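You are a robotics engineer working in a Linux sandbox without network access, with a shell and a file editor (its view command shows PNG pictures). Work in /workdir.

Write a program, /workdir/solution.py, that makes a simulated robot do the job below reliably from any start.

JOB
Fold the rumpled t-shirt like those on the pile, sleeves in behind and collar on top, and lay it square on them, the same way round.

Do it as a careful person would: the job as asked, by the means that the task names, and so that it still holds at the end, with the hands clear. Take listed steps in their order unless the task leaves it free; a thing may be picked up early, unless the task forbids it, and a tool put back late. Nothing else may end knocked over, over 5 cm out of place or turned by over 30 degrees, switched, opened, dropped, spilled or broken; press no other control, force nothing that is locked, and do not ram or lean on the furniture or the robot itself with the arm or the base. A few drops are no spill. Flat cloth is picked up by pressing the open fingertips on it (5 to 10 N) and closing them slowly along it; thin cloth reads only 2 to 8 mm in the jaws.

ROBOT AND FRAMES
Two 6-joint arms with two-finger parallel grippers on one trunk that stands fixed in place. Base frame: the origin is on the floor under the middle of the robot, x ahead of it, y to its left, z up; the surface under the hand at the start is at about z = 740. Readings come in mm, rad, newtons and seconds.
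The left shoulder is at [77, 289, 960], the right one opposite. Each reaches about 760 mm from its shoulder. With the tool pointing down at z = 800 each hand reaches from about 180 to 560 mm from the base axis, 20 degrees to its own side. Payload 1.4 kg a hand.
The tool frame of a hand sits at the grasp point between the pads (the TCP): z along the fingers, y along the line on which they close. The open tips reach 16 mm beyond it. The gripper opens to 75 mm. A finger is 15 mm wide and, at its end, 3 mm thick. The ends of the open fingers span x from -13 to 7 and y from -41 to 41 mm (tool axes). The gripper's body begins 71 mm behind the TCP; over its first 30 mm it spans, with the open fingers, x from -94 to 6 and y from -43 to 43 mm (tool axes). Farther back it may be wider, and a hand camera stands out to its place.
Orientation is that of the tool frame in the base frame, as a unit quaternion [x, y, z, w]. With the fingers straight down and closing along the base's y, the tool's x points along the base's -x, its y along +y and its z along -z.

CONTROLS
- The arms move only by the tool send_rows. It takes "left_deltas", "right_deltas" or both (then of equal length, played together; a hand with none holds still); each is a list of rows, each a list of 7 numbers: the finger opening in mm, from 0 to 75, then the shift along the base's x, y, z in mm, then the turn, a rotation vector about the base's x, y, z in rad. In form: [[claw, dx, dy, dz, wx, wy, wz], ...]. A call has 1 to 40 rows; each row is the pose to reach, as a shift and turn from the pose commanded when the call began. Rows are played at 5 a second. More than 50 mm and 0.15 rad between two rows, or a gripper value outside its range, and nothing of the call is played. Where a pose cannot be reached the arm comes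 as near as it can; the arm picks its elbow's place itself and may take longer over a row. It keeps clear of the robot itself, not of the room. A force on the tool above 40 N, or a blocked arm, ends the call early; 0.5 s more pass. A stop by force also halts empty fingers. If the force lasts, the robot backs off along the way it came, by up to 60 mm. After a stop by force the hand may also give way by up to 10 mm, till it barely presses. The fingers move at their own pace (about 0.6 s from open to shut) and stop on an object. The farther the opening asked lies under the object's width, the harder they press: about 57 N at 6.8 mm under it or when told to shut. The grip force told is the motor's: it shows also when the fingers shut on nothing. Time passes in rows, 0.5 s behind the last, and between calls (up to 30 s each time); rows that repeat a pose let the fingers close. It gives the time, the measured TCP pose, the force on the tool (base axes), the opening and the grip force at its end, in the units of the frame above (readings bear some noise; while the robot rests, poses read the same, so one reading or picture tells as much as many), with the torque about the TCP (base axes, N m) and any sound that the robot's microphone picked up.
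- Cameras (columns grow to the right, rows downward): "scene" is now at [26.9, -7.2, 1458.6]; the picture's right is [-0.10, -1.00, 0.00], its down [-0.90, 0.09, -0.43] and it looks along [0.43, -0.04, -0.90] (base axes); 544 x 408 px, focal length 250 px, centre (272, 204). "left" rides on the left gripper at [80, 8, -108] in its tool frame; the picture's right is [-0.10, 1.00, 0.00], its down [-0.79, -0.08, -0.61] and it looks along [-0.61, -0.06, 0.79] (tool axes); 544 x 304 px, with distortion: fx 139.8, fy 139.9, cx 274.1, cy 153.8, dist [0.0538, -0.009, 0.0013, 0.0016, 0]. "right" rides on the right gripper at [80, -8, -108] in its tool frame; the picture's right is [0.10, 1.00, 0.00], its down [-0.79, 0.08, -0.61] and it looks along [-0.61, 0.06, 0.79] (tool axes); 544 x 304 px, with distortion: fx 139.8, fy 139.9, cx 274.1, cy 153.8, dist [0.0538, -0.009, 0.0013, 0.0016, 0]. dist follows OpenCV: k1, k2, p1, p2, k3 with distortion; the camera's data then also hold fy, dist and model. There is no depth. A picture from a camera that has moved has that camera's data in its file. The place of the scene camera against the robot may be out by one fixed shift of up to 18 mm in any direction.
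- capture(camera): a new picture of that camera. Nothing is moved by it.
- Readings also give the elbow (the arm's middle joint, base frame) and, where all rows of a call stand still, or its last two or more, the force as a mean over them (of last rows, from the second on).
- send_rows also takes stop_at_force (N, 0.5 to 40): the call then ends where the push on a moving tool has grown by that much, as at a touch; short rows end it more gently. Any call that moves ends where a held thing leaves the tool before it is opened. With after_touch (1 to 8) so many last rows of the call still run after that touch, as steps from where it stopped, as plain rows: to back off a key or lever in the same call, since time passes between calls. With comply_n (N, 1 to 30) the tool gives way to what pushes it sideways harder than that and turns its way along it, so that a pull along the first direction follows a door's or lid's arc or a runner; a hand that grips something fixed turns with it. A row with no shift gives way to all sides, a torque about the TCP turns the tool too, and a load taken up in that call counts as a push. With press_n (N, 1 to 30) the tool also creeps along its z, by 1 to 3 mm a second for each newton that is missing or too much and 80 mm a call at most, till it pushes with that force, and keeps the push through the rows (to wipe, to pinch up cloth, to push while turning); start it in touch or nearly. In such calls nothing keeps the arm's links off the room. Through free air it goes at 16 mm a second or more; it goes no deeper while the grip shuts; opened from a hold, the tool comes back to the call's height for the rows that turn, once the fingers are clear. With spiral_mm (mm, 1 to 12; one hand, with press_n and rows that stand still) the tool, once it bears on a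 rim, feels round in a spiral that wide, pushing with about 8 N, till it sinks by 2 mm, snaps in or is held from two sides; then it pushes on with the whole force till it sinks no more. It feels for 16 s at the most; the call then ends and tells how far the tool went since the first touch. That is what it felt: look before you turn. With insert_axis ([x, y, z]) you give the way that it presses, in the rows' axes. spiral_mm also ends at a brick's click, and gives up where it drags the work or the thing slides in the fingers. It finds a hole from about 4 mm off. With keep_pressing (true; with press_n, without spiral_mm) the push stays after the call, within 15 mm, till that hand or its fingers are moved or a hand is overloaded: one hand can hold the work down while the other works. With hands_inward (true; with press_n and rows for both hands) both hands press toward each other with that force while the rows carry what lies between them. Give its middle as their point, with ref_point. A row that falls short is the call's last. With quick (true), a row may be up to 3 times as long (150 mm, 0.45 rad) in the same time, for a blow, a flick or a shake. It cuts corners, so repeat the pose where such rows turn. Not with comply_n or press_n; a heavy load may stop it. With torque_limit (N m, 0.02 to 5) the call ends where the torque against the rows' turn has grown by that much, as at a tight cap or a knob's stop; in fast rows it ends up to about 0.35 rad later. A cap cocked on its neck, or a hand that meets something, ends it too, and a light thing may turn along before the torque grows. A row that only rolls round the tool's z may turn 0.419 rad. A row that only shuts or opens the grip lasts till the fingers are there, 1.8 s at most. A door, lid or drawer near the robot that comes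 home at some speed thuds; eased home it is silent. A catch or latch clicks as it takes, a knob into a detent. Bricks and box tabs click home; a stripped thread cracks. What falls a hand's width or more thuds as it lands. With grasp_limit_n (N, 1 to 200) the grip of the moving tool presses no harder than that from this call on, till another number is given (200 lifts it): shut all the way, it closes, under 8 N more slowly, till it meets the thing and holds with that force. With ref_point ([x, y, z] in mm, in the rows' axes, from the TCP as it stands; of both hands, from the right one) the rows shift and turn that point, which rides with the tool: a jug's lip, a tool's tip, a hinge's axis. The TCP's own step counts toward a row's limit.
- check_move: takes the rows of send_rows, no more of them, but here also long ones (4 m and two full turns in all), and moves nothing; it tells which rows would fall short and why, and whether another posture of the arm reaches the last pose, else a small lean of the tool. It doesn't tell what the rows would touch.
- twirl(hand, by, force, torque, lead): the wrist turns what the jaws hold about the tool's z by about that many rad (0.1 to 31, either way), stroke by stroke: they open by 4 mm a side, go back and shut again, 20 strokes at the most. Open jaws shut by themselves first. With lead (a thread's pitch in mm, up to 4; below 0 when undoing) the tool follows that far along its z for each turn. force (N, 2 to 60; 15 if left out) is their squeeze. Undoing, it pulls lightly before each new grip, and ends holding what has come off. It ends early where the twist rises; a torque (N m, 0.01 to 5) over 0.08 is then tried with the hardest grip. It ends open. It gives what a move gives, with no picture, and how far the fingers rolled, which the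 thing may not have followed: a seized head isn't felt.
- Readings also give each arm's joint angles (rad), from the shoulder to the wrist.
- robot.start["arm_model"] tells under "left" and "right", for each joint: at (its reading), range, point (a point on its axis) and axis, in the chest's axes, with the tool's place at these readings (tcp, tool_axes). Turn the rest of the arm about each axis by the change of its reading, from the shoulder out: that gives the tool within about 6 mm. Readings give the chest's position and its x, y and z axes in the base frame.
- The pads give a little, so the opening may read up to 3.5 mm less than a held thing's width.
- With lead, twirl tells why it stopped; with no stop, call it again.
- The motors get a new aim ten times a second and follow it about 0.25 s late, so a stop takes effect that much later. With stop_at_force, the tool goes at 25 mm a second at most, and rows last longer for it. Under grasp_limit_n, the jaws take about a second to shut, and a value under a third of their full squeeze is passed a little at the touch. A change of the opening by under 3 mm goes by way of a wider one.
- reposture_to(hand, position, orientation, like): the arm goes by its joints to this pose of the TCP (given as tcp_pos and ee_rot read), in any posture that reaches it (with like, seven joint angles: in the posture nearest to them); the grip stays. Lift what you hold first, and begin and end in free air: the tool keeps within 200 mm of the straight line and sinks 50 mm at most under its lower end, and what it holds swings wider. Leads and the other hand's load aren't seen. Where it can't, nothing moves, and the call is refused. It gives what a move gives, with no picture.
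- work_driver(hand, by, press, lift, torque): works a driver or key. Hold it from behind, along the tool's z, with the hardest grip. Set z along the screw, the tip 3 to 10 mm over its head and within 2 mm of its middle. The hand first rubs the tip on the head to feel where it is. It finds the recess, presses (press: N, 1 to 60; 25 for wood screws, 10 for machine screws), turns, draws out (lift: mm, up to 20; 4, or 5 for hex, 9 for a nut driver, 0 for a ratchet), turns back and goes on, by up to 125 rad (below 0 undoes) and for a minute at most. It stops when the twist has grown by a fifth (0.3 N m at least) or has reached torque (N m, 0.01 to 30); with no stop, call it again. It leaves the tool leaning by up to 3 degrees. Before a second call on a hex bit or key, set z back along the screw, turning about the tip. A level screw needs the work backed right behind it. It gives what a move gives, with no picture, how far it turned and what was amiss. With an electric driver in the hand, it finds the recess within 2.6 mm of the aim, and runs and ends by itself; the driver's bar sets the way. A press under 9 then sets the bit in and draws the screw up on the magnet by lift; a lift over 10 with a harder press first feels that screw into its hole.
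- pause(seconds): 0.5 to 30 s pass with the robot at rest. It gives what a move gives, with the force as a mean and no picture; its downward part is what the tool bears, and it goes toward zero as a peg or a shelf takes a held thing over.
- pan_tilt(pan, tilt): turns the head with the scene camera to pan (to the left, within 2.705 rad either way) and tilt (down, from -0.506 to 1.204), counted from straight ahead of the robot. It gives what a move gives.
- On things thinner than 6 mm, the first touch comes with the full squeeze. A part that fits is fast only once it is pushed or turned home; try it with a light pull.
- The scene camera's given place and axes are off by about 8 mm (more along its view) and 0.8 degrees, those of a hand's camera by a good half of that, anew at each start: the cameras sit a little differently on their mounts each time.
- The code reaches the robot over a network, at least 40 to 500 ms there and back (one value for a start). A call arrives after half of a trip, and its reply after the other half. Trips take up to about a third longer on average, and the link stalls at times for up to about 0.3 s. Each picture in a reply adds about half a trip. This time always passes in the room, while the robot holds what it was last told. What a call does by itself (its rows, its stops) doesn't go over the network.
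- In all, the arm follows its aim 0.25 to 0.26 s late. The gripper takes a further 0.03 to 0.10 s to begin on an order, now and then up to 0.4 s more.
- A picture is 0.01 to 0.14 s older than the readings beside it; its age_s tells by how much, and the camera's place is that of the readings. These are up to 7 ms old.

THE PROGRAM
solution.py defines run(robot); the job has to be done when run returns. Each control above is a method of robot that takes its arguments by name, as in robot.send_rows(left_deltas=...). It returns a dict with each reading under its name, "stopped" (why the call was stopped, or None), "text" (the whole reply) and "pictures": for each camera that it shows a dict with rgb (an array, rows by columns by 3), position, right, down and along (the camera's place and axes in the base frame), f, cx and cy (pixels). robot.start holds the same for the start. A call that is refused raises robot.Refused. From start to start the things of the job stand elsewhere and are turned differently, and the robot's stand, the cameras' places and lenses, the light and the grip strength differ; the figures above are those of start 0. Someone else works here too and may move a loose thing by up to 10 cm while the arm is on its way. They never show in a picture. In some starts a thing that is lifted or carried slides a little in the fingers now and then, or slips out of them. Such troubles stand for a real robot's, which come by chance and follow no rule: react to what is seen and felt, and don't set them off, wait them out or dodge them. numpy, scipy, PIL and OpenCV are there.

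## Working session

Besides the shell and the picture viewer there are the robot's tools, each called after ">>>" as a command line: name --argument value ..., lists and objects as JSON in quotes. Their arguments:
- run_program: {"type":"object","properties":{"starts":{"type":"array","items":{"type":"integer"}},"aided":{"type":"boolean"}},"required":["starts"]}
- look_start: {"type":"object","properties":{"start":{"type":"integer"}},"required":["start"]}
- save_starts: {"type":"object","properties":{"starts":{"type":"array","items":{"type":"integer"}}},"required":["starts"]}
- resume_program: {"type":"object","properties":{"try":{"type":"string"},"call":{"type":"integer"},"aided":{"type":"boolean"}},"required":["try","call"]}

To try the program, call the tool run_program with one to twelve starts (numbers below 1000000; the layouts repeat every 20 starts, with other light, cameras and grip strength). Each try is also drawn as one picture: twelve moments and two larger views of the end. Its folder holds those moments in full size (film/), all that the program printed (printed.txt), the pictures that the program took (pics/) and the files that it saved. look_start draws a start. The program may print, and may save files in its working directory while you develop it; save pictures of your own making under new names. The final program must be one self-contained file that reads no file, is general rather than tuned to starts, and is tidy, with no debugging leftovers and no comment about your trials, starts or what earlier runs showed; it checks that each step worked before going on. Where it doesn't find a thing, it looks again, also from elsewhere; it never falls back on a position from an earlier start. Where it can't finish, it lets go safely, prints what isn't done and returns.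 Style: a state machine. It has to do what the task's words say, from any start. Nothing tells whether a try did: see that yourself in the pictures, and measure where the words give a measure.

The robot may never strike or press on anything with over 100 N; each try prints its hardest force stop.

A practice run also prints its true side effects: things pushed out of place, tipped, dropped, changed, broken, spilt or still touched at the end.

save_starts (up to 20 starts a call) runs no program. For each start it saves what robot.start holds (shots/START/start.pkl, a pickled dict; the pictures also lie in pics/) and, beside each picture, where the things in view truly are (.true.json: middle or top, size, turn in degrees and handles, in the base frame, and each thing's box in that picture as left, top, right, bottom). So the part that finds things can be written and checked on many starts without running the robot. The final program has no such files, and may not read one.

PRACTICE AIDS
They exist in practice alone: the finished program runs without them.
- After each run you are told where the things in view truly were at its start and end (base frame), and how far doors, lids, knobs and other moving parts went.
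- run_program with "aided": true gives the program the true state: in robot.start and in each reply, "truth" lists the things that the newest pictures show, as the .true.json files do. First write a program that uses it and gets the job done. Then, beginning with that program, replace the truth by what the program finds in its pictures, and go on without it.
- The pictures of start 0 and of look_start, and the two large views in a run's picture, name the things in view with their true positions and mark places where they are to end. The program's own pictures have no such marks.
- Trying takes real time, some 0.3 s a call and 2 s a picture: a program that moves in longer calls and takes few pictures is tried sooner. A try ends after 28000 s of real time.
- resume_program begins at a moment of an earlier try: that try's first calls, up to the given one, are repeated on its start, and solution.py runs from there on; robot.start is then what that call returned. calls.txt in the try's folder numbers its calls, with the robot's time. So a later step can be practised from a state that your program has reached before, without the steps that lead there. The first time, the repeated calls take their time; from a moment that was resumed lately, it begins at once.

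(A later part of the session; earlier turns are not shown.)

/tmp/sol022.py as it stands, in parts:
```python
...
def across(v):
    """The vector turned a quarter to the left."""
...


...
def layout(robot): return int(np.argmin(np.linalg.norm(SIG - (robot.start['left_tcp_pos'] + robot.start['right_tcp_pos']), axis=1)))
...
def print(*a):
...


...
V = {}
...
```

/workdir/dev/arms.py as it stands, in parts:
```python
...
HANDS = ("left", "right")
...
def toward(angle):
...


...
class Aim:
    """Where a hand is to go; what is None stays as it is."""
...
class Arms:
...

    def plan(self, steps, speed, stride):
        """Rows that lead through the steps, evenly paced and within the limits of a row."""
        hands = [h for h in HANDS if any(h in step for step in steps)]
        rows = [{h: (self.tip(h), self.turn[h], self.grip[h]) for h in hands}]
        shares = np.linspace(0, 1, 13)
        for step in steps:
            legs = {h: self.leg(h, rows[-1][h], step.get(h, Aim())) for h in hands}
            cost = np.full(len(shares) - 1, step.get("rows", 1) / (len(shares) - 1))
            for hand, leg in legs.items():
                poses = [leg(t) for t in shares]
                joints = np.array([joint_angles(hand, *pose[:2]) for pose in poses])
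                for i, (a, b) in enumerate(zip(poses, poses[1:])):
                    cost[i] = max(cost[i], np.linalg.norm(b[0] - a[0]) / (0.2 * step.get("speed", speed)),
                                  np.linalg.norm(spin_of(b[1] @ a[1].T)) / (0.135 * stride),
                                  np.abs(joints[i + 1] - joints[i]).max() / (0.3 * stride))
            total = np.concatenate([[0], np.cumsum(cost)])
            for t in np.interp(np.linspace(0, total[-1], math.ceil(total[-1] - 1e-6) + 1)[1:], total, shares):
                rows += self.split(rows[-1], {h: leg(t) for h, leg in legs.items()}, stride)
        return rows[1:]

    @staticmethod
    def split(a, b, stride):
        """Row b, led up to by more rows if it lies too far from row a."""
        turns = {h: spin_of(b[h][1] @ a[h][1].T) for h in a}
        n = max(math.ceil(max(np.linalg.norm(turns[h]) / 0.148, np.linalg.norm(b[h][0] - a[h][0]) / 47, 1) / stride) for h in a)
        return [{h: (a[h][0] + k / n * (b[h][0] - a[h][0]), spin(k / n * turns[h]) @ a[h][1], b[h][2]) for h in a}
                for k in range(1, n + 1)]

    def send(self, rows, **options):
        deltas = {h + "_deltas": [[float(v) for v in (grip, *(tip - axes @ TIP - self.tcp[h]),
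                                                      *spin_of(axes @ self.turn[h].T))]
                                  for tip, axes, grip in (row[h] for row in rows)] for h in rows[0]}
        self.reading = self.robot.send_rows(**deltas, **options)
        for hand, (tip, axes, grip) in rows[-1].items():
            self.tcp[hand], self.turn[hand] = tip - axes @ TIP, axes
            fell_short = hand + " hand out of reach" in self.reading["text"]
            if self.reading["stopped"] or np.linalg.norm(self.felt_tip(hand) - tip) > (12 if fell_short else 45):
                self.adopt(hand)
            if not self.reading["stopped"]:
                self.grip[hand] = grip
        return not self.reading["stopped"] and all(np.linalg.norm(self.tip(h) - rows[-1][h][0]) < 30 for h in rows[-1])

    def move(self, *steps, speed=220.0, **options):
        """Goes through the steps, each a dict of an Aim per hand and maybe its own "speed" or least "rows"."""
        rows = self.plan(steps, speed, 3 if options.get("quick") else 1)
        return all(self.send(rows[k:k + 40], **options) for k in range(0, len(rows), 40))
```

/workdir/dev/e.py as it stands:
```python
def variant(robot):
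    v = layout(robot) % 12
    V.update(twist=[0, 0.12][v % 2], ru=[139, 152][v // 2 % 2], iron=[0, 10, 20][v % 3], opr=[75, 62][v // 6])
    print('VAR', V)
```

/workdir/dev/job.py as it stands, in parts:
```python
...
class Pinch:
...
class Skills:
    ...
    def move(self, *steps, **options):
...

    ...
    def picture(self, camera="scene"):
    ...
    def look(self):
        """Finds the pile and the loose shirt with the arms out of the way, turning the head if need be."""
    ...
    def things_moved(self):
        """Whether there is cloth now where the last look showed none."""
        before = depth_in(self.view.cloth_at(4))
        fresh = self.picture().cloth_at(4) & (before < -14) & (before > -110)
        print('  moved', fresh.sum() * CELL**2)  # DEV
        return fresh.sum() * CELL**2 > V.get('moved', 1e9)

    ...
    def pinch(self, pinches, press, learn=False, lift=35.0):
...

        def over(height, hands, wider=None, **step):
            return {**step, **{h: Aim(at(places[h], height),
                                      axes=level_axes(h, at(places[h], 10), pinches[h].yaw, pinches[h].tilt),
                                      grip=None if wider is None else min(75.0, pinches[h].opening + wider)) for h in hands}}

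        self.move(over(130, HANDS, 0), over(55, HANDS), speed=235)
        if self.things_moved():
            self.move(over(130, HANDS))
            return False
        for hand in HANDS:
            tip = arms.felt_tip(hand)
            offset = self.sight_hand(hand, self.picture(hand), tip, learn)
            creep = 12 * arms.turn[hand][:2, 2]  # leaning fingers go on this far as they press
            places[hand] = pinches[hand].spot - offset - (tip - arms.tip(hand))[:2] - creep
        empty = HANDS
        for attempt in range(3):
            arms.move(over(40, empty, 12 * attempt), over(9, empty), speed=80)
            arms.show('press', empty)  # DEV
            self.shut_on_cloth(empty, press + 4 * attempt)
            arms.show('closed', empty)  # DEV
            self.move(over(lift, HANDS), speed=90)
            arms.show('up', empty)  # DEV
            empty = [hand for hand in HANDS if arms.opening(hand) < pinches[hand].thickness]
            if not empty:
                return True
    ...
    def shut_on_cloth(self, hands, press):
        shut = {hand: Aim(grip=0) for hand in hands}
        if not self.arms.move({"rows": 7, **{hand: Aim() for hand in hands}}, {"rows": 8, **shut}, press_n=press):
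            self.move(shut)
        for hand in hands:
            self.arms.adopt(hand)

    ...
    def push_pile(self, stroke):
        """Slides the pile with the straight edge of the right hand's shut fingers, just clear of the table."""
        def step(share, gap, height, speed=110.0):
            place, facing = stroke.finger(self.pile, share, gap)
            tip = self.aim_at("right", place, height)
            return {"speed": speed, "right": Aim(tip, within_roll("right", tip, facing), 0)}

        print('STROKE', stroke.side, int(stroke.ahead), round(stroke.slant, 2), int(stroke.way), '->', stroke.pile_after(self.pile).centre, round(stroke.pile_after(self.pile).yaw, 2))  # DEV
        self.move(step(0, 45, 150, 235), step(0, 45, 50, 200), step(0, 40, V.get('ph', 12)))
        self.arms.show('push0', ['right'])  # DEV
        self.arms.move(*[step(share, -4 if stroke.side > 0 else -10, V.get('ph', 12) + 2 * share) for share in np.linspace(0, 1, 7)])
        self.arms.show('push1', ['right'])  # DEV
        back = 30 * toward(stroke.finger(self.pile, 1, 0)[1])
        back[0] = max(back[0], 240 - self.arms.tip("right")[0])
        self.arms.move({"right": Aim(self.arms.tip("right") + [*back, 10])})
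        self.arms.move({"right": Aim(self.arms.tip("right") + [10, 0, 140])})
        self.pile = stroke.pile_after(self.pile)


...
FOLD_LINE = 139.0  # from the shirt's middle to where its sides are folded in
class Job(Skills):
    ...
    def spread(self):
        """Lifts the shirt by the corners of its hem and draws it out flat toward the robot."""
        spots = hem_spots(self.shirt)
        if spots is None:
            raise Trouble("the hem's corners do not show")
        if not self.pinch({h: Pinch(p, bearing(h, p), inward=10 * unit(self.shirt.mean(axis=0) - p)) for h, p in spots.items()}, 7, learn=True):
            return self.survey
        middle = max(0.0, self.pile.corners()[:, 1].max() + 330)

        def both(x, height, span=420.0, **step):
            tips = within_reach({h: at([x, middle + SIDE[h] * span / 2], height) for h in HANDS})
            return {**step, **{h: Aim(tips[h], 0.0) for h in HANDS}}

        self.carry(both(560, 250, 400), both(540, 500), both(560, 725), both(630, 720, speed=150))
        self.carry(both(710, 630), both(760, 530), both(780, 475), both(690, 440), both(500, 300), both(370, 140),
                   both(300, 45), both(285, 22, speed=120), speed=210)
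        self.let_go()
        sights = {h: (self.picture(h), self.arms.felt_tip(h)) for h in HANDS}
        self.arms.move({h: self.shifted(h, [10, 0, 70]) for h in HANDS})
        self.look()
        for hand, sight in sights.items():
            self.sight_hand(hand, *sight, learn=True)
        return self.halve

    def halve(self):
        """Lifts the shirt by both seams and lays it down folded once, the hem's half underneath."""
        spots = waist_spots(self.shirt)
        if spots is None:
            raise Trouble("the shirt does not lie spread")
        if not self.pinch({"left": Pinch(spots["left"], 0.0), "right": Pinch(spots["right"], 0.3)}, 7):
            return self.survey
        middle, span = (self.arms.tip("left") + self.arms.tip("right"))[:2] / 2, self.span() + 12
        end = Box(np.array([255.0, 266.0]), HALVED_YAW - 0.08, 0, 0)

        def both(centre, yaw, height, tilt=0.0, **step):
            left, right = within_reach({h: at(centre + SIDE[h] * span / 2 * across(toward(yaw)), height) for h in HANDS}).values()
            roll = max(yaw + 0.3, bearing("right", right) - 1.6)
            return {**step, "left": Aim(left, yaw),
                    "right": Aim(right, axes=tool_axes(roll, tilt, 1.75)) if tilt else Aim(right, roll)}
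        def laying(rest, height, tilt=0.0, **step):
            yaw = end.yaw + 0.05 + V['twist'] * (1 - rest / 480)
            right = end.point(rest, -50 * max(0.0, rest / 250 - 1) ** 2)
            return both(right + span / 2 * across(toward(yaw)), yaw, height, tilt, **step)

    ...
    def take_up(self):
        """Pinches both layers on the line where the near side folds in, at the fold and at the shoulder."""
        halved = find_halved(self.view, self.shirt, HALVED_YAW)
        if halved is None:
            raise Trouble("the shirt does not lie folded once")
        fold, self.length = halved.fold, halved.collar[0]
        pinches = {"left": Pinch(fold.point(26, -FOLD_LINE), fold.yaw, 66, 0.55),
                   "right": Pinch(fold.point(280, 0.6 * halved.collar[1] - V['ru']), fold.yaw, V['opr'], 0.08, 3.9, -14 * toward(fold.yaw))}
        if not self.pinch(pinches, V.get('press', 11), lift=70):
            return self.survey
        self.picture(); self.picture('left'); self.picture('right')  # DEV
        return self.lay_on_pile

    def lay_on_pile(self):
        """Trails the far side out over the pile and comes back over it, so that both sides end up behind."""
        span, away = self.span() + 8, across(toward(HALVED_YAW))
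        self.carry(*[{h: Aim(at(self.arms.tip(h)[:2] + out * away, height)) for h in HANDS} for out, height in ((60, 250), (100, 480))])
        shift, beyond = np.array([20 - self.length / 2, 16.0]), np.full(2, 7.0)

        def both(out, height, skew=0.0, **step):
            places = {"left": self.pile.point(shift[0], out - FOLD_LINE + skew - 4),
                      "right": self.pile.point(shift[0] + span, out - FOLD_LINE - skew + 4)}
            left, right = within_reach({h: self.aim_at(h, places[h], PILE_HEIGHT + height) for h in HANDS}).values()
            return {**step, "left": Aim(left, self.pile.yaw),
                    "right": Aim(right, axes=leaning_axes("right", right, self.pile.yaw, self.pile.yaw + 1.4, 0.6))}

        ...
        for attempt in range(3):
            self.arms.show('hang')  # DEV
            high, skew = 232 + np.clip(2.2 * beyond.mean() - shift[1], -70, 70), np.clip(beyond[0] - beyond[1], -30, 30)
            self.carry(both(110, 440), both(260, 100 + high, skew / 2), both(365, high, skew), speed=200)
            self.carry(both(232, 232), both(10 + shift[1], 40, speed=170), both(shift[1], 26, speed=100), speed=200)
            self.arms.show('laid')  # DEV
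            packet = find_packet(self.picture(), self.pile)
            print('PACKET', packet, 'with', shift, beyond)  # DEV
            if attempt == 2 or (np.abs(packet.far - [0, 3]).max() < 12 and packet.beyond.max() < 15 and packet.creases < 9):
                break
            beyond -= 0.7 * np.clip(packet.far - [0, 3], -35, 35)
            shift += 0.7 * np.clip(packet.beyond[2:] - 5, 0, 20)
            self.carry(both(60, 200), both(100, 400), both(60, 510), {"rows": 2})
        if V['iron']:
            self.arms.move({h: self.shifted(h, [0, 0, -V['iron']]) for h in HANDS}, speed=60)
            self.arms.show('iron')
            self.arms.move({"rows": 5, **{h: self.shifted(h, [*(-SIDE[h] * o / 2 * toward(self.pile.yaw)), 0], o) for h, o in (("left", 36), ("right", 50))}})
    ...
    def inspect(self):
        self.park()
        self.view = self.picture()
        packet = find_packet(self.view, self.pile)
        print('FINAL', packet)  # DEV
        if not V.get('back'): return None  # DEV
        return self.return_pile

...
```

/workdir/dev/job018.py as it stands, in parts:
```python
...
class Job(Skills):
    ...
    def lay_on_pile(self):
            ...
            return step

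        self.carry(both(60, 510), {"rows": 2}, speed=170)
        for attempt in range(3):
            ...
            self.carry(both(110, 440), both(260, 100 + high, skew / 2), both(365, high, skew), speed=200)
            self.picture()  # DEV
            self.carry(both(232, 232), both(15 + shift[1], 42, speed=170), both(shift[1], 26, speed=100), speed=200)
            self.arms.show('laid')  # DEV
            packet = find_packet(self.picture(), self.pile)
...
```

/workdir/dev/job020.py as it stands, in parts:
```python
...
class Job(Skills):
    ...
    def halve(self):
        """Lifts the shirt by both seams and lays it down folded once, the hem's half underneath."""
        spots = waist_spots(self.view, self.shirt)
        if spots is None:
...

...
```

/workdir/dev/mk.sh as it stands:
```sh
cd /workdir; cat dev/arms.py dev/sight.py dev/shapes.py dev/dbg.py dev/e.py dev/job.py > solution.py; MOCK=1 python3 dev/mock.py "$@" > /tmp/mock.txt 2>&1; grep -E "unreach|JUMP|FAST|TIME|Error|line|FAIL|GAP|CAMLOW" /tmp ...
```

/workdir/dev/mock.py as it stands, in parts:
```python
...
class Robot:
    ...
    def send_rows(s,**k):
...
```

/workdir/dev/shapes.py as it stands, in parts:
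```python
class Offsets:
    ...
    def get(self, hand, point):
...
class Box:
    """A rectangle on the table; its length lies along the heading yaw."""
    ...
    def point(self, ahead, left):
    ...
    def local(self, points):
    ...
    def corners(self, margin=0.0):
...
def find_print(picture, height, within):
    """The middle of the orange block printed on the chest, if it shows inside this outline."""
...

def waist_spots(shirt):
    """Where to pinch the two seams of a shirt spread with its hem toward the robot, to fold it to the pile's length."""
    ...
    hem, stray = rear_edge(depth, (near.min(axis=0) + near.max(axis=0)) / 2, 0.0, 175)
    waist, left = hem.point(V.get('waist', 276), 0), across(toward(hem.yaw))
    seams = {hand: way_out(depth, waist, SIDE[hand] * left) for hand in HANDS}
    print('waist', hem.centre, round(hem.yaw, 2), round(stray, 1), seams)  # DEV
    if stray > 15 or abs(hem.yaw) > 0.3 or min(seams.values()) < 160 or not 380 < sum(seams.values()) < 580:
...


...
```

View /workdir/view/waist.png

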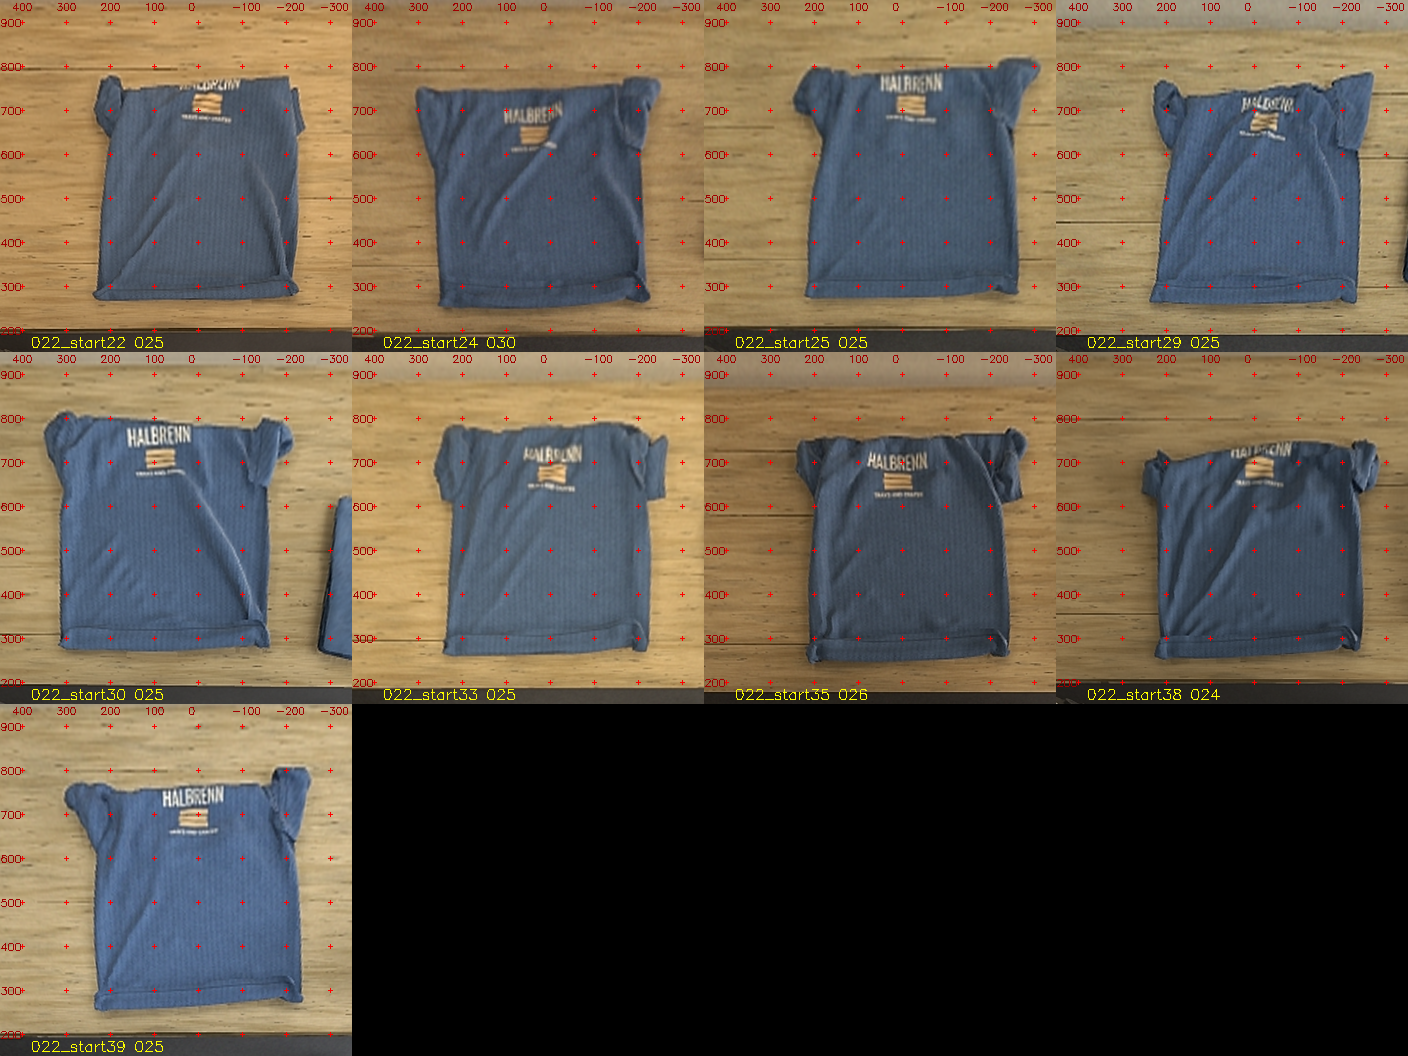

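```bash
cd /workdir && grep -vE "PILE|truth" runs/022_start28/log.txt | cut -c1-400; grep -h NOTE runs/02[0-2]*/log.txt runs/019*/log.txt | sed -E 's/[0-9.]+/N/g' | cut -c1-330 | sort | uniq -c | sort -rn | head -20; grep -h "reg" runs/022*/log.txt | awk '{print $NF}' | sort -n | head -20 | paste -s
```

```text
VAR {'twist': 0, 'ru': 139, 'iron': 0, 'opr': 75}
LOOK [ 485.4 -560.1] -0.08 t 3.9
mounts {'left': array([ 1.5, -1. ,  2. ]), 'right': array([ 6. ,  1.5, -5. ])}
  moved 0.0
  reg l [0. 0.] [ 9.  -4.9] 1.0
  reg r [ 6.5 -4.3] [ 28.3 -17.1] 1.0
  CAMLOW left 745 [679.7  69.6 749. ]
press l [679  69 749] err [2 0 7] F [-2  0  4] open 59.8 0.0
press r [ 594 -289  749] err [-3  0  2] F [0 0 2] open 59.5 0.1
  CAMLOW left 745 [679.7  69.6 749. ]
stop l [722  50 752] err [0 0 0] F [ 0 -1  7] open 2.1 44.4
stop r [ 594 -289  749] err [ 8  6 -8] F [3 1 8] open 2.9 58.0
  unreachable left [722.1  50.6 752.3] -0.02 [20.5 88.5 19.9 21.  89.5  0.5]
  CAMLOW left 731 [722.1  50.6 752.3]
closed l [722  50 754] err [0 0 0] F [ 1 -2  8] open 2.1 43.4
closed r [ 602 -282  739] err [0 0 0] F [4 2 8] open 2.9 58.3
  CAMLOW left 747 [679.7  69.6 775. ]
up l [679  69 775] err [-24   8 -31] F [ 8 -3 -1] open 2.1 43.5
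up r [ 594 -289  775] err [ -4  -2 -11] F [ 0  0 -3] open 2.9 58.7
stop l [ 617  215 1416] err [0 0 0] F [ 0 -1  1] open 1.8 43.1
stop r [ 630 -210 1460] err [  6  -3 -26] F [-6  0 -5] open 2.9 57.9
FAIL spread an arm fell short
      8   NOTE ['left hand out of reach, approached as far as the arm can: row N (row N: the arm is stretched; short by N mm and N rad)']
      5   NOTE ['stopped in row N (left hand): the held thing left the tool; the commanded pose is now the measured one']
      3   NOTE ['stopped in row N (right hand): the held thing left the tool; the commanded pose is now the measured one']
      3   NOTE ['stopped in row N (left hand): the force on the tool passed its limit at N N (the readings are from after the stop); the commanded pose is now the measured one']
      1   NOTE ['stopped in row N (right hand): the force on the tool passed its limit at N N (the readings are from after the stop); the commanded pose is now the measured one']
      1   NOTE ["right hand out of reach, approached as far as the arm can: row N (row N: the arm would meet the robot's body; short by N mm and N rad)"]
0.49	0.6	0.77	0.82	0.87	0.89	0.9	0.9	0.92	0.94	0.95	0.96	0.98	0.99	1.0	1.0	1.0	1.0	1.0	1.0
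```

```bash
cd /workdir && python3 dev/lay.py 022 | cut -c1-290; python3 dev/stage.py 022 FINAL
```

```text
22 PACKE z 769 est [-2.  6.] -1 L [-165. -122.] R [  91. -127.] neck [160. -19.] hem [ 52. -10.] [ 60. -39.] slv [49. 15.] [72. -8.] top 846 [  -0.    4.  -12.    4.  -16.   -1.    7.   37.    5. -161.   16.    7.
    7.]
22 FINAL z 769 est [-3.  8.] -1 L [-165. -122.] R [  91. -127.] neck [159. -22.] hem [ 51. -12.] [ 58. -39.] slv [48. 13.] [ 72. -10.] top 845 [ -4.  -1. -15.   0.  -2.   8.   6.  33.  -8.]
24 PACKE z 769 est [-14.   5.] -1 L [-154. -120.] R [  92. -113.] neck [156. -31.] hem [185. 133.] [98. -8.] slv [ 3. 43.] [ 57. -33.] top 822 [ -12.   -2.  -14.    1.   -9.    1.   10.   13.   -3. -154.   16.    7.
    7.]
24 PACKE z 769 est [-14.   5.] -1 L [-161. -127.] R [  83. -125.] neck [147. -28.] hem [184. 138.] [ 99. -16.] slv [12. 43.] [ 60. -42.] top 821 [  -6.   -2.  -17.   -0.  -10.    0.    9.   12.    3. -154.   16.   15.
   10.]
24 FINAL z 769 est [-13.   5.] -1 L [-161. -127.] R [  83. -125.] neck [155. -25.] hem [187. 135.] [104. -15.] slv [14. 40.] [ 64. -43.] top 815 [-12.  -4. -17.  -1.  -6.   1.  10.  14. -11.]
25 PACKE z 769 est [24.  6.] -1 L [-173. -123.] R [  80. -125.] neck [164.   2.] hem [96. 39.] [ 80. -18.] slv [68. 35.] [ 13. -34.] top 822 [  -1.   -0.   -6.    4.   -5.    6.    5.   16.    2. -168.   16.    7.
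    7.]
25 FINAL z 769 est [19. 10.] -1 L [-173. -123.] R [  80. -125.] neck [165.   7.] hem [96. 39.] [ 80. -18.] slv [67. 36.] [ 12. -35.] top 816 [-8. -5. -4. -1. -6. 11.  4. 19. -5.]
29 PACKE z 769 est [ 7. -7.] -1 L [-142. -132.] R [  98. -124.] neck [174. -26.] hem [187.  68.] [125. -40.] slv [45. 22.] [119.  -9.] top 833 [ -18.    0.    5.    1.  -13.    0.   10.   19.    4. -152.   16.    7.
    7.]
29 PACKE z 769 est [ 7. -7.] -1 L [-142. -132.] R [  99. -123.] neck [175. -24.] hem [185. 101.] [128. -38.] slv [51. 42.] [130.  -9.] top 830 [ -18.    4.    0.    7.  -13.    0.   10.   20.    1. -152.   16.   20.
    9.]
29 PACKE z 769 est [ 7. -7.] -1 L [-143. -132.] R [  98. -124.] neck [175. -23.] hem [191.  98.] [125. -37.] slv [48. 42.] [123.  -8.] top 832 [ -10.    4.    1.    7.  -11.   -0.   10.   17.   -8. -152.   16.   32.
    8.]
29 FINAL z 769 est [ 7. -7.] -1 L [-143. -132.] R [  98. -124.] neck [171. -27.] hem [190.  99.] [122. -41.] slv [48. 40.] [121.  -7.] top 831 [-13.   1.  -4.   3.  -7.  13.  10.   8. -14.]
30 PACKE z 769 est [14.  3.] -1 L [-166. -127.] R [  83. -121.] neck [158. -45.] hem [72. 34.] [38. 67.] slv [22. 80.] [ 39. -16.] top 832 [   9.   -3.   -3.   10.   -4.  -12.    9.   21.  -20. -155.   16.    7.
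    7.]
30 PACKE z 769 est [14.  3.] -1 L [-168. -128.] R [  86. -119.] neck [157. -49.] hem [-130. -102.] [-116.   40.] slv [24. 73.] [ 45. -30.] top 840 [ -19.  -12.   -8.  -10.   34.  -16.    8.   24.  -22. -155.   16.    0.
   11.]
30 PACKE z 769 est [14.  3.] -1 L [-153. -128.] R [  98. -118.] neck [171. -44.] hem [-143. -123.] [-95.  57.] slv [41. 86.] [ 49. -10.] top 845 [ -18.    5.    7.    7.   27.  -14.   10.   37.  -21. -141.   16.   14.
   21.]
30 FINAL z 769 est [ 4. 11.] -1 L [-153. -128.] R [  98. -118.] neck [173. -43.] hem [-145. -118.] [-95.  58.] slv [40. 87.] [ 49. -10.] top 841 [-28.  -6.  13.  -5.  25.  23.  10.  46. -29.]
33 PACKE z 769 est [-10.   3.] -1 L [-177. -118.] R [  83. -128.] neck [165.  -5.] hem [114.  32.] [ 89. -59.] slv [63.  2.] [ 15. -26.] top 829 [   6.   -4.   -5.    7.  -13.    6.    5.    7.   -7. -166.   16.    7.
    7.]
33 FINAL z 769 est [-10.   3.] -1 L [-177. -118.] R [  83. -128.] neck [167.  -2.] hem [115.  33.] [ 89. -59.] slv [63.  2.] [ 15. -26.] top 826 [ 6. -4. -8.  7. -7. 15.  5.  7. -7.]
35 PACKE z 769 est [ -4. -12.] -1 L [-162. -130.] R [ 103. -133.] neck [152.  -5.] hem [112.  30.] [107. -31.] slv [60. 24.] [ 10. -50.] top 824 [ -11.  -12.  -26.   -8.  -11.   -0.   10.    7.   -4. -145.   16.    7.
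    7.]
35 PACKE z 769 est [ -4. -12.] -1 L [-162. -129.] R [ 104. -132.] neck [152.  -3.] hem [117.  48.] [100. -27.] slv [56. 28.] [  6. -55.] top 823 [  -6.  -10.  -25.   -5.  -11.   -1.    9.    8.    3. -145.   16.   15.
   18.]
35 PACKE z 769 est [ -4. -12.] -1 L [-162. -127.] R [ 102. -132.] neck [153.  -3.] hem [78. 40.] [ 85. -27.] slv [67. 40.] [  7. -48.] top 821 [   2.   -2.  -25.    3.  -11.   -1.    9.    8.    4. -145.   16.   19.
   27.]
35 FINAL z 769 est [ -4. -12.] -1 L [-162. -127.] R [ 102. -132.] neck [154.  -2.] hem [78. 40.] [ 85. -26.] slv [67. 40.] [  7. -48.] top 821 [  2.  -2. -24.   4.  -8.   0.   9.   7.   6.]
38 PACKE z 769 est [ 8. -2.] -1 L [-169. -126.] R [  98. -130.] neck [145.  -7.] hem [139.  48.] [126. -65.] slv [33. 20.] [ 28. -48.] top 821 [ -11.   -3.  -33.   -2.  -13.    1.    6.   -8.   11. -152.   16.    7.
    7.]
38 FINAL z 769 est [ 8. -2.] -1 L [-169. -126.] R [  98. -130.] neck [146.  -7.] hem [139.  48.] [127. -62.] slv [33. 20.] [ 28. -48.] top 817 [-11.  -3. -33.  -3.  -7.   2.  10.  -8.   4.]
39 PACKE z 769 est [-6. 12.] 0 L [-166. -123.] R [  75. -118.] neck [147. -10.] hem [124.  62.] [77. 21.] slv [ 3. 89.] [61.  3.] top 821 [  -1.   14.  -21.   16.  -10.    2.    5.    3.    5. -159.   16.    7.
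    7.]
39 PACKE z 769 est [-6. 12.] 0 L [-167. -122.] R [  76. -117.] neck [147. -10.] hem [124.  58.] [74. 21.] slv [ 2. 90.] [53.  4.] top 818 [   3.   16.  -19.   19.  -10.    2.    5.    2.    4. -159.   16.    8.
   -1.]
39 PACKE z 769 est [-6. 12.] 0 L [-167. -122.] R [  73. -117.] neck [144.  -9.] hem [131.  68.] [76. 20.] slv [ 4. 88.] [ 56. -12.] top 821 [  -2.   16.  -25.   19.   -8.    2.    6.    1.    5. -159.   16.    6.
  -10.]
39 FINAL z 769 est [-9. 13.] 0 L [-167. -122.] R [  73. -117.] neck [147.  -6.] hem [130.  70.] [75. 20.] slv [ 2. 87.] [ 56. -13.] top 820 [ -6.  12. -24.  12.  -8.   4.   7.  -0.  -6.]
```

View /workdir/view/FINAL.png

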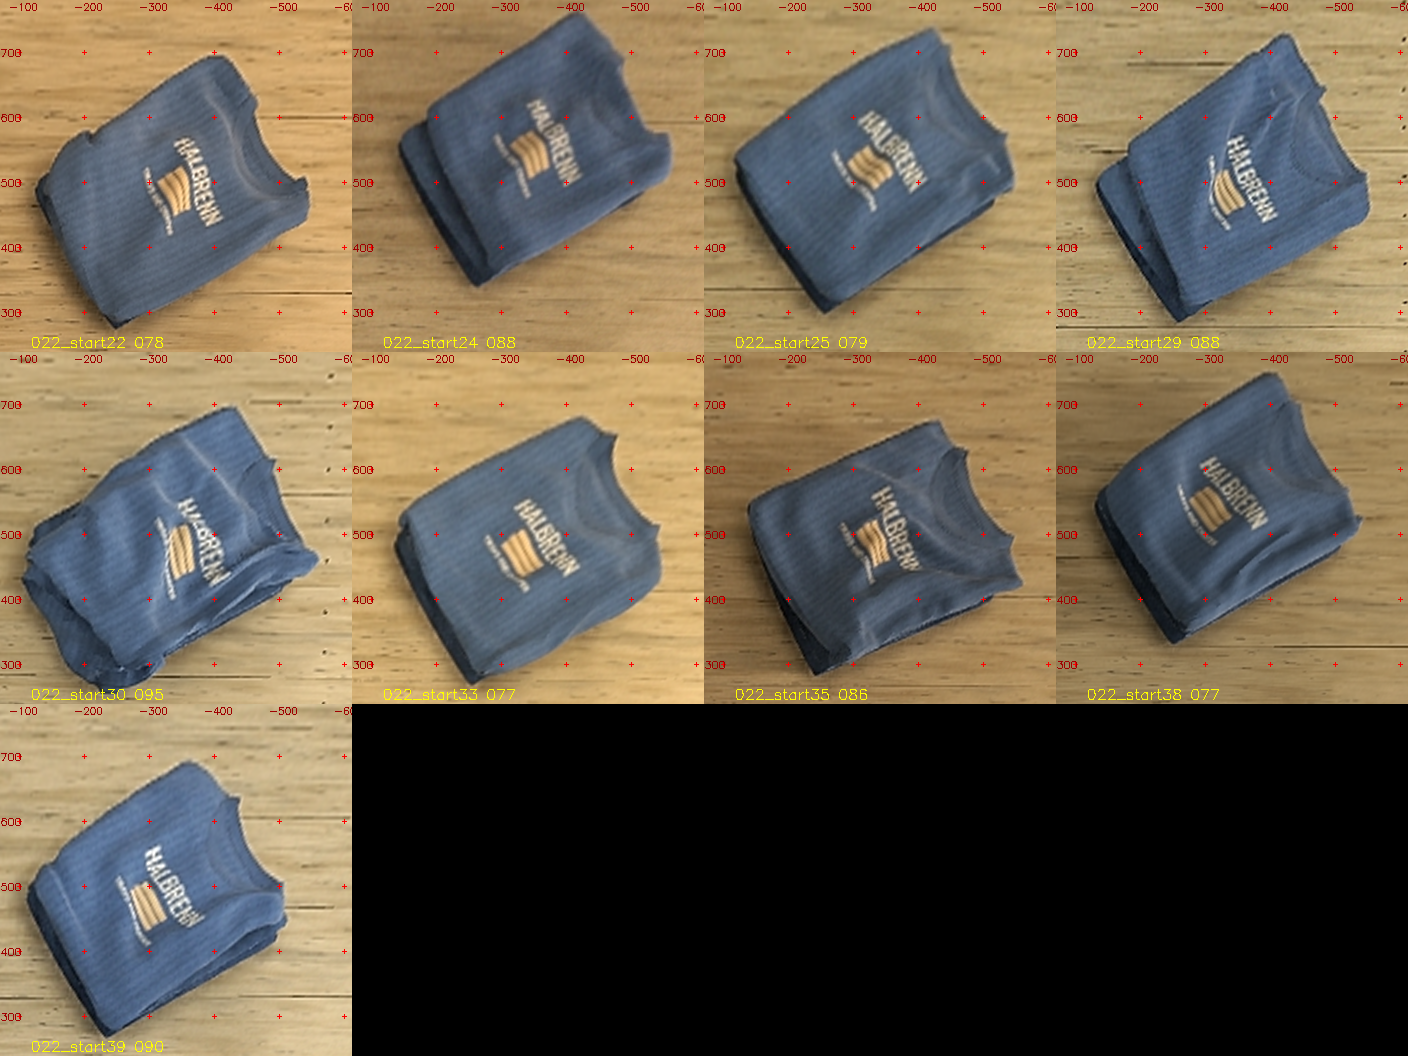

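```bash
cd /workdir/dev && python3 - <<'E'
import re
def sub(f,a,b):
    s=open(f).read(); assert s.count(a)==1,(f,a,s.count(a)); open(f,'w').write(s.replace(a,b))
# arms
sub('arms.py','def plan(self, steps, speed, stride):','def plan(self, steps, speed):')
sub('arms.py','/ (0.135 * stride),','/ 0.135,')
sub('arms.py','/ (0.3 * stride))','/ 0.3)')
sub('arms.py','for h, leg in legs.items()}, stride)','for h, leg in legs.items()})')
sub('arms.py','def split(a, b, stride):','def split(a, b):')
sub('arms.py','/ 47, 1) / stride) for','/ 47, 1)) for')
sub('arms.py','self.plan(steps, speed, 3 if options.get("quick") else 1)','self.plan(steps, speed)')
sub('arms.py','''        self.reading = self.robot.send_rows(**deltas, **options)
''','''        try:
            self.reading = self.robot.send_rows(**deltas, **options)
        except self.robot.Refused as refusal:
            self.reading = {**self.robot.pause(seconds=0.5), "stopped": f"the move was refused: {refusal}"}
''')
sub('arms.py','(12 if fell_short else 45)','(12 if fell_short else 90)')
# shapes
sub('shapes.py','def waist_spots(shirt):','def waist_spots(picture, shirt):')
sub('shapes.py','''    waist, left = hem.point(V.get('waist', 276), 0), across(toward(hem.yaw))
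''','''    hull = cv2.convexHull(np.float32(shirt - [15, 0]))
    chest = cv2.intersectConvexConvex(hull, np.float32(Box(hem.point(425, 0), hem.yaw, 140, 220).corners()))[1]
    middle = None if chest is None else find_print(picture, 4, chest[:, 0])
    ahead = 266 + (0 if middle is None else np.clip(0.5 * (hem.local(middle)[0] - 425), -25, 12))
    waist, left = hem.point(ahead, 0), across(toward(hem.yaw))
''')
sub('shapes.py','round(stray, 1), seams)  # DEV','round(stray, 1), seams, int(ahead), None if middle is None else hem.local(middle))  # DEV')
# job
sub('job.py','waist_spots(self.shirt)','waist_spots(self.view, self.shirt)')
sub('job.py',"V.get('moved', 1e9)","1500")
sub('job.py','over(9, empty)','over(15, empty)')
sub('job.py','''{"rows": 7, **{hand: Aim() for hand in hands}}, {"rows": 8, **shut}, press_n=press):''','''{"rows": 10, **{hand: Aim() for hand in hands}}, {"rows": 8, **shut},
                              press_n=press, insert_axis=[0, 0, -1]):''')
sub('job.py','creep = 12 *','creep = 8 *')
sub('job.py',"yaw = end.yaw + 0.05 + V['twist'] * (1 - rest / 480)","yaw = end.yaw + 0.05 + V['twist'] * rest / 480")
sub('job.py',"- V['ru']), fold.yaw, V['opr'],","- FOLD_LINE), fold.yaw, 75,")
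sub('job.py',"(np.abs(packet.far - [0, 3]).max() < 12 and packet.beyond.max() < 15 and packet.creases < 9)","(np.abs(packet.far - [0, 3]).max() < 14 and packet.beyond.max() < 17)")
sub('job.py',"        if not V.get('back'): return None  # DEV\n","")
sub('job.py',"""Pinch(spots["right"], 0.3)}, 7):
            return self.survey""","""Pinch(spots["right"], 0.3)}, 7):
            return self.halve""")
sub('job.py',"""7, learn=True):
            return self.survey""","""7, learn=True):
            return self.spread""")
sub('job.py',"""lift=70):
            return self.survey""","""lift=70):
            return self.fetch_pile""")
sub('job.py',"""            self.move(over(130, HANDS))
            return False""","""            self.move(over(130, HANDS))
            self.look()
            return False""")
sub('job.py',"""        self.move(step(0, 45, 150, 235), step(0, 45, 50, 200), step(0, 40, V.get('ph', 12)))""","""        self.arms.move(step(0, 45, 150, 235), step(0, 45, 50, 200), step(0, 40, V.get('ph', 12)))""")
sub('job.py',"""        shift, beyond = np.array([20""","""        self.picture()  # DEV
        print('lifted')  # DEV
        shift, beyond = np.array([20""")
sub('job.py',"        self.picture(); self.picture('left'); self.picture('right')  # DEV\n","")
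open('e.py','w').write('''V = {}
def variant(robot):
    v = layout(robot)
    V.update(twist=[0, 0.1][v % 2], iron=[0, 10][v // 2 % 2])
    print('VAR', v, V)
''')
E
cd ..; sh dev/mk.sh 16 3 17
```

```text
  CAMLOW left 762 [668.7  85.8 755. ]
  CAMLOW left 772 [668.7  85.8 775. ]
  GAP 16 [3 1 9] [661.1 357.1 827. ] [255. 266. 827.]
TIME 184.10000000000002
  GAP 16 [3 1 9] [675.6 360.4 827. ] [255. 266. 827.]
  unreachable right [466.3 347.9 752. ] -0.0 [ 60.  102.2  22.2 -26.9  90.  -42.7]
  CAMLOW right 670 [466.3 347.9 752. ]
  CAMLOW right 671 [477.7 -28.5 754. ]
  CAMLOW right 723 [475.8 258.  752. ]
  CAMLOW right 735 [ 288.8 -112.3  754. ]
TIME 193.3
  CAMLOW left 747 [691.8  65.9 755. ]
  CAMLOW left 757 [691.8  65.9 775. ]
  GAP 16 [3 1 9] [666.9 358.5 827. ] [255. 266. 827.]
TIME 185.9
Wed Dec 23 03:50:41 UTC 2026
```

>>> run_program --starts '[40,41,42,43,44,45,46,47,48,49,50,51]'

```text
start 40: the program ran to its end; ended at 178 s after 71 calls; force stops 0; side effects: none; picture: runs/024_start40/film.png
truly, at the start (base frame, mm): blue t-shirt middle [454.0, 0.0, 753.0], its own corners (two of the hem, then the upper outer ends) [[685.0, 111.0, 742.0], [616.0, -321.0, 742.0], [287.0, -79.0, 741.0], [340.0, -78.0, 751.0]], the middle of its top edge [347.0, 169.0, 747.0], 46% lying open
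truly, at the end (base frame, mm): blue t-shirt middle [482.0, -519.0, 790.0], its own corners (two of the hem, then the upper outer ends) [[606.0, -468.0, 781.0], [601.0, -514.0, 780.0], [549.0, -450.0, 798.0], [515.0, -552.0, 780.0]], the middle of its top edge [672.0, -507.0, 781.0], 29% lying open; folded blue t-shirt middle [520.0, -526.0, 769.0], turned -87.0 degrees; folded blue t-shirt middle [523.0, -529.0, 749.0], turned -92.0 degrees

start 41: the program ran to its end; ended at 164 s after 65 calls; force stops 0; side effects: none; picture: runs/024_start41/film.png
truly, at the start (base frame, mm): blue t-shirt middle [454.0, 5.0, 753.0], its own corners (two of the hem, then the upper outer ends) [[681.0, 125.0, 742.0], [627.0, -310.0, 742.0], [290.0, -80.0, 741.0], [342.0, -77.0, 751.0]], the middle of its top edge [340.0, 170.0, 747.0], 46% lying open; folded blue t-shirt middle [446.0, -553.0, 769.0], turned -94.0 degrees; folded blue t-shirt middle [451.0, -566.0, 749.0], turned -96.0 degrees
truly, at the end (base frame, mm): blue t-shirt middle [416.0, -520.0, 791.0], its own corners (two of the hem, then the upper outer ends) [[558.0, -469.0, 781.0], [534.0, -517.0, 780.0], [491.0, -465.0, 794.0], [458.0, -546.0, 780.0]], the middle of its top edge [598.0, -514.0, 781.0], 28% lying open; folded blue t-shirt middle [454.0, -523.0, 769.0], turned -88.0 degrees; folded blue t-shirt middle [459.0, -525.0, 749.0], turned -91.0 degrees

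start 42: the program ran to its end; ended at 184 s after 65 calls; force stops 0; side effects: none; picture: runs/024_start42/film.png
truly, at the start (base frame, mm): blue t-shirt middle [424.0, 10.0, 753.0], its own corners (two of the hem, then the upper outer ends) [[649.0, 134.0, 742.0], [603.0, -302.0, 742.0], [262.0, -78.0, 741.0], [314.0, -74.0, 751.0]], the middle of its top edge [308.0, 173.0, 747.0], 46% lying open; folded blue t-shirt middle [437.0, -541.0, 769.0], turned -85.0 degrees; folded blue t-shirt middle [442.0, -544.0, 749.0], turned -88.0 degrees
truly, at the end (base frame, mm): blue t-shirt middle [405.0, -558.0, 793.0], its own corners (two of the hem, then the upper outer ends) [[521.0, -471.0, 783.0], [514.0, -567.0, 782.0], [478.0, -668.0, 794.0], [500.0, -543.0, 780.0]], the middle of its top edge [586.0, -551.0, 781.0], 31% lying open; folded blue t-shirt middle [439.0, -537.0, 769.0], turned -81.0 degrees; folded blue t-shirt middle [443.0, -533.0, 749.0], turned -85.0 degrees

start 43: the program ran to its end; ended at 166 s after 65 calls; force stops 0; side effects: none; picture: runs/024_start43/film.png
truly, at the start (base frame, mm): blue t-shirt middle [385.0, 79.0, 753.0], its own corners (two of the hem, then the upper outer ends) [[630.0, 154.0, 742.0], [496.0, -263.0, 742.0], [208.0, 26.0, 741.0], [260.0, 20.0, 751.0]], the middle of its top edge [304.0, 262.0, 747.0], 46% lying open; folded blue t-shirt middle [393.0, -491.0, 769.0], turned -93.0 degrees; folded blue t-shirt middle [398.0, -503.0, 749.0], turned -95.0 degrees
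truly, at the end (base frame, mm): blue t-shirt middle [379.0, -505.0, 794.0], its own corners (two of the hem, then the upper outer ends) [[459.0, -501.0, 794.0], [461.0, -521.0, 792.0], [474.0, -673.0, 781.0], [455.0, -527.0, 780.0]], the middle of its top edge [579.0, -498.0, 781.0], 31% lying open; folded blue t-shirt middle [414.0, -496.0, 769.0], turned -93.0 degrees; folded blue t-shirt middle [418.0, -506.0, 749.0], turned -97.0 degrees

start 44: the program ran to its end; ended at 188 s after 72 calls; force stops 0; side effects: none; picture: runs/024_start44/film.png
truly, at the start (base frame, mm): blue t-shirt middle [421.0, 9.0, 753.0], its own corners (two of the hem, then the upper outer ends) [[653.0, 118.0, 742.0], [579.0, -314.0, 742.0], [253.0, -68.0, 741.0], [305.0, -68.0, 751.0]], the middle of its top edge [315.0, 179.0, 747.0], 46% lying open
truly, at the end (base frame, mm): blue t-shirt middle [494.0, -517.0, 791.0], its own corners (two of the hem, then the upper outer ends) [[619.0, -461.0, 789.0], [595.0, -569.0, 783.0], [568.0, -482.0, 789.0], [573.0, -538.0, 780.0]], the middle of its top edge [683.0, -520.0, 781.0], 31% lying open; folded blue t-shirt middle [513.0, -516.0, 769.0], turned -85.0 degrees; folded blue t-shirt middle [515.0, -515.0, 749.0], turned -90.0 degrees

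start 45: the program ran to its end; ended at 148 s after 67 calls; force stops 0; side effects: none; picture: runs/024_start45/film.png
truly, at the start (base frame, mm): blue t-shirt middle [402.0, 6.0, 753.0], its own corners (two of the hem, then the upper outer ends) [[633.0, 118.0, 742.0], [564.0, -315.0, 742.0], [235.0, -73.0, 741.0], [288.0, -72.0, 751.0]], the middle of its top edge [294.0, 175.0, 747.0], 46% lying open
truly, at the end (base frame, mm): blue t-shirt middle [446.0, -535.0, 791.0], its own corners (two of the hem, then the upper outer ends) [[556.0, -456.0, 781.0], [542.0, -535.0, 792.0], [489.0, -459.0, 793.0], [519.0, -547.0, 780.0]], the middle of its top edge [625.0, -484.0, 781.0], 29% lying open; folded blue t-shirt middle [475.0, -522.0, 769.0], turned -70.0 degrees; folded blue t-shirt middle [476.0, -529.0, 749.0], turned -75.0 degrees

start 46: the program ran to its end; ended at 153 s after 69 calls; force stops 0; side effects: none; picture: runs/024_start46/film.png
truly, at the start (base frame, mm): blue t-shirt middle [374.0, 7.0, 753.0], its own corners (two of the hem, then the upper outer ends) [[605.0, 119.0, 742.0], [537.0, -314.0, 742.0], [207.0, -73.0, 741.0], [260.0, -71.0, 751.0]], the middle of its top edge [266.0, 175.0, 747.0], 46% lying open; folded blue t-shirt middle [422.0, -524.0, 769.0], turned -87.0 degrees
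truly, at the end (base frame, mm): blue t-shirt middle [405.0, -507.0, 791.0], its own corners (two of the hem, then the upper outer ends) [[547.0, -423.0, 781.0], [481.0, -478.0, 794.0], [465.0, -433.0, 799.0], [453.0, -532.0, 780.0]], the middle of its top edge [597.0, -495.0, 781.0], 29% lying open; folded blue t-shirt middle [427.0, -511.0, 769.0], turned -84.0 degrees; folded blue t-shirt middle [431.0, -509.0, 749.0], turned -88.0 degrees

start 47: the program ran to its end; ended at 177 s after 71 calls; force stops 0; side effects: none; picture: runs/024_start47/film.png
truly, at the start (base frame, mm): blue t-shirt middle [475.0, 52.0, 753.0], its own corners (two of the hem, then the upper outer ends) [[710.0, 153.0, 742.0], [624.0, -276.0, 742.0], [305.0, -21.0, 741.0], [357.0, -22.0, 751.0]], the middle of its top edge [374.0, 224.0, 747.0], 45% lying open
truly, at the end (base frame, mm): blue t-shirt middle [492.0, -489.0, 791.0], its own corners (two of the hem, then the upper outer ends) [[629.0, -436.0, 781.0], [585.0, -480.0, 790.0], [570.0, -433.0, 792.0], [566.0, -498.0, 780.0]], the middle of its top edge [673.0, -508.0, 781.0], 30% lying open; folded blue t-shirt middle [498.0, -496.0, 769.0], turned -86.0 degrees; folded blue t-shirt middle [499.0, -492.0, 749.0], turned -91.0 degrees

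start 48: the program ran to its end; ended at 188 s after 75 calls; force stops 0; side effects: none; picture: runs/024_start48/film.png
truly, at the start (base frame, mm): blue t-shirt middle [445.0, 0.0, 753.0], its own corners (two of the hem, then the upper outer ends) [[680.0, 104.0, 742.0], [597.0, -326.0, 742.0], [276.0, -74.0, 741.0], [328.0, -74.0, 751.0]], the middle of its top edge [343.0, 172.0, 747.0], 45% lying open
truly, at the end (base frame, mm): blue t-shirt middle [478.0, -539.0, 791.0], its own corners (two of the hem, then the upper outer ends) [[611.0, -485.0, 781.0], [597.0, -558.0, 784.0], [518.0, -469.0, 797.0], [566.0, -546.0, 784.0]], the middle of its top edge [654.0, -557.0, 781.0], 29% lying open; folded blue t-shirt middle [475.0, -540.0, 769.0], turned -86.0 degrees; folded blue t-shirt middle [479.0, -540.0, 749.0], turned -89.0 degrees

start 49: the program ran to its end; ended at 149 s after 70 calls; force stops 0; side effects: none; picture: runs/024_start49/film.png
truly, at the start (base frame, mm): blue t-shirt middle [395.0, 51.0, 753.0], its own corners (two of the hem, then the upper outer ends) [[626.0, 163.0, 742.0], [557.0, -270.0, 742.0], [228.0, -28.0, 741.0], [281.0, -27.0, 751.0]], the middle of its top edge [287.0, 220.0, 747.0], 46% lying open; folded blue t-shirt middle [462.0, -475.0, 769.0], turned -96.0 degrees; folded blue t-shirt middle [466.0, -488.0, 749.0], turned -99.0 degrees
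truly, at the end (base frame, mm): blue t-shirt middle [483.0, -462.0, 791.0], its own corners (two of the hem, then the upper outer ends) [[661.0, -377.0, 761.0], [570.0, -512.0, 793.0], [555.0, -442.0, 794.0], [591.0, -476.0, 789.0]], the middle of its top edge [648.0, -489.0, 782.0], 29% lying open; folded blue t-shirt middle [467.0, -465.0, 769.0], turned -90.0 degrees; folded blue t-shirt middle [472.0, -472.0, 749.0], turned -94.0 degrees

start 50: the program ran to its end; ended at 166 s after 73 calls; force stops 1, the hardest at 40 N; side effects: none; picture: runs/024_start50/film.png
truly, at the start (base frame, mm): blue t-shirt middle [377.0, 112.0, 753.0], its own corners (two of the hem, then the upper outer ends) [[596.0, 245.0, 742.0], [570.0, -192.0, 742.0], [218.0, 16.0, 741.0], [270.0, 23.0, 751.0]], the middle of its top edge [253.0, 269.0, 747.0], 45% lying open; folded blue t-shirt middle [419.0, -412.0, 769.0], turned -96.0 degrees; folded blue t-shirt middle [423.0, -425.0, 749.0], turned -99.0 degrees
truly, at the end (base frame, mm): blue t-shirt middle [398.0, -408.0, 791.0], its own corners (two of the hem, then the upper outer ends) [[548.0, -365.0, 781.0], [514.0, -411.0, 791.0], [445.0, -334.0, 789.0], [436.0, -458.0, 780.0]], the middle of its top edge [576.0, -430.0, 781.0], 28% lying open; folded blue t-shirt middle [442.0, -414.0, 769.0], turned -95.0 degrees; folded blue t-shirt middle [446.0, -421.0, 749.0], turned -97.0 degrees

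start 51: the program ran to its end; ended at 154 s after 65 calls; force stops 0; side effects: none; picture: runs/024_start51/film.png
truly, at the start (base frame, mm): blue t-shirt middle [431.0, 34.0, 753.0], its own corners (two of the hem, then the upper outer ends) [[674.0, 115.0, 742.0], [550.0, -306.0, 742.0], [255.0, -23.0, 741.0], [307.0, -28.0, 751.0]], the middle of its top edge [346.0, 215.0, 747.0], 46% lying open; folded blue t-shirt middle [467.0, -554.0, 769.0], turned -89.0 degrees; folded blue t-shirt middle [473.0, -562.0, 749.0], turned -92.0 degrees
truly, at the end (base frame, mm): blue t-shirt middle [465.0, -551.0, 793.0], its own corners (two of the hem, then the upper outer ends) [[597.0, -476.0, 780.0], [554.0, -566.0, 784.0], [536.0, -515.0, 787.0], [526.0, -558.0, 780.0]], the middle of its top edge [645.0, -533.0, 781.0], 29% lying open; folded blue t-shirt middle [475.0, -548.0, 769.0], turned -82.0 degrees; folded blue t-shirt middle [478.0, -546.0, 749.0], turned -86.0 degrees
```

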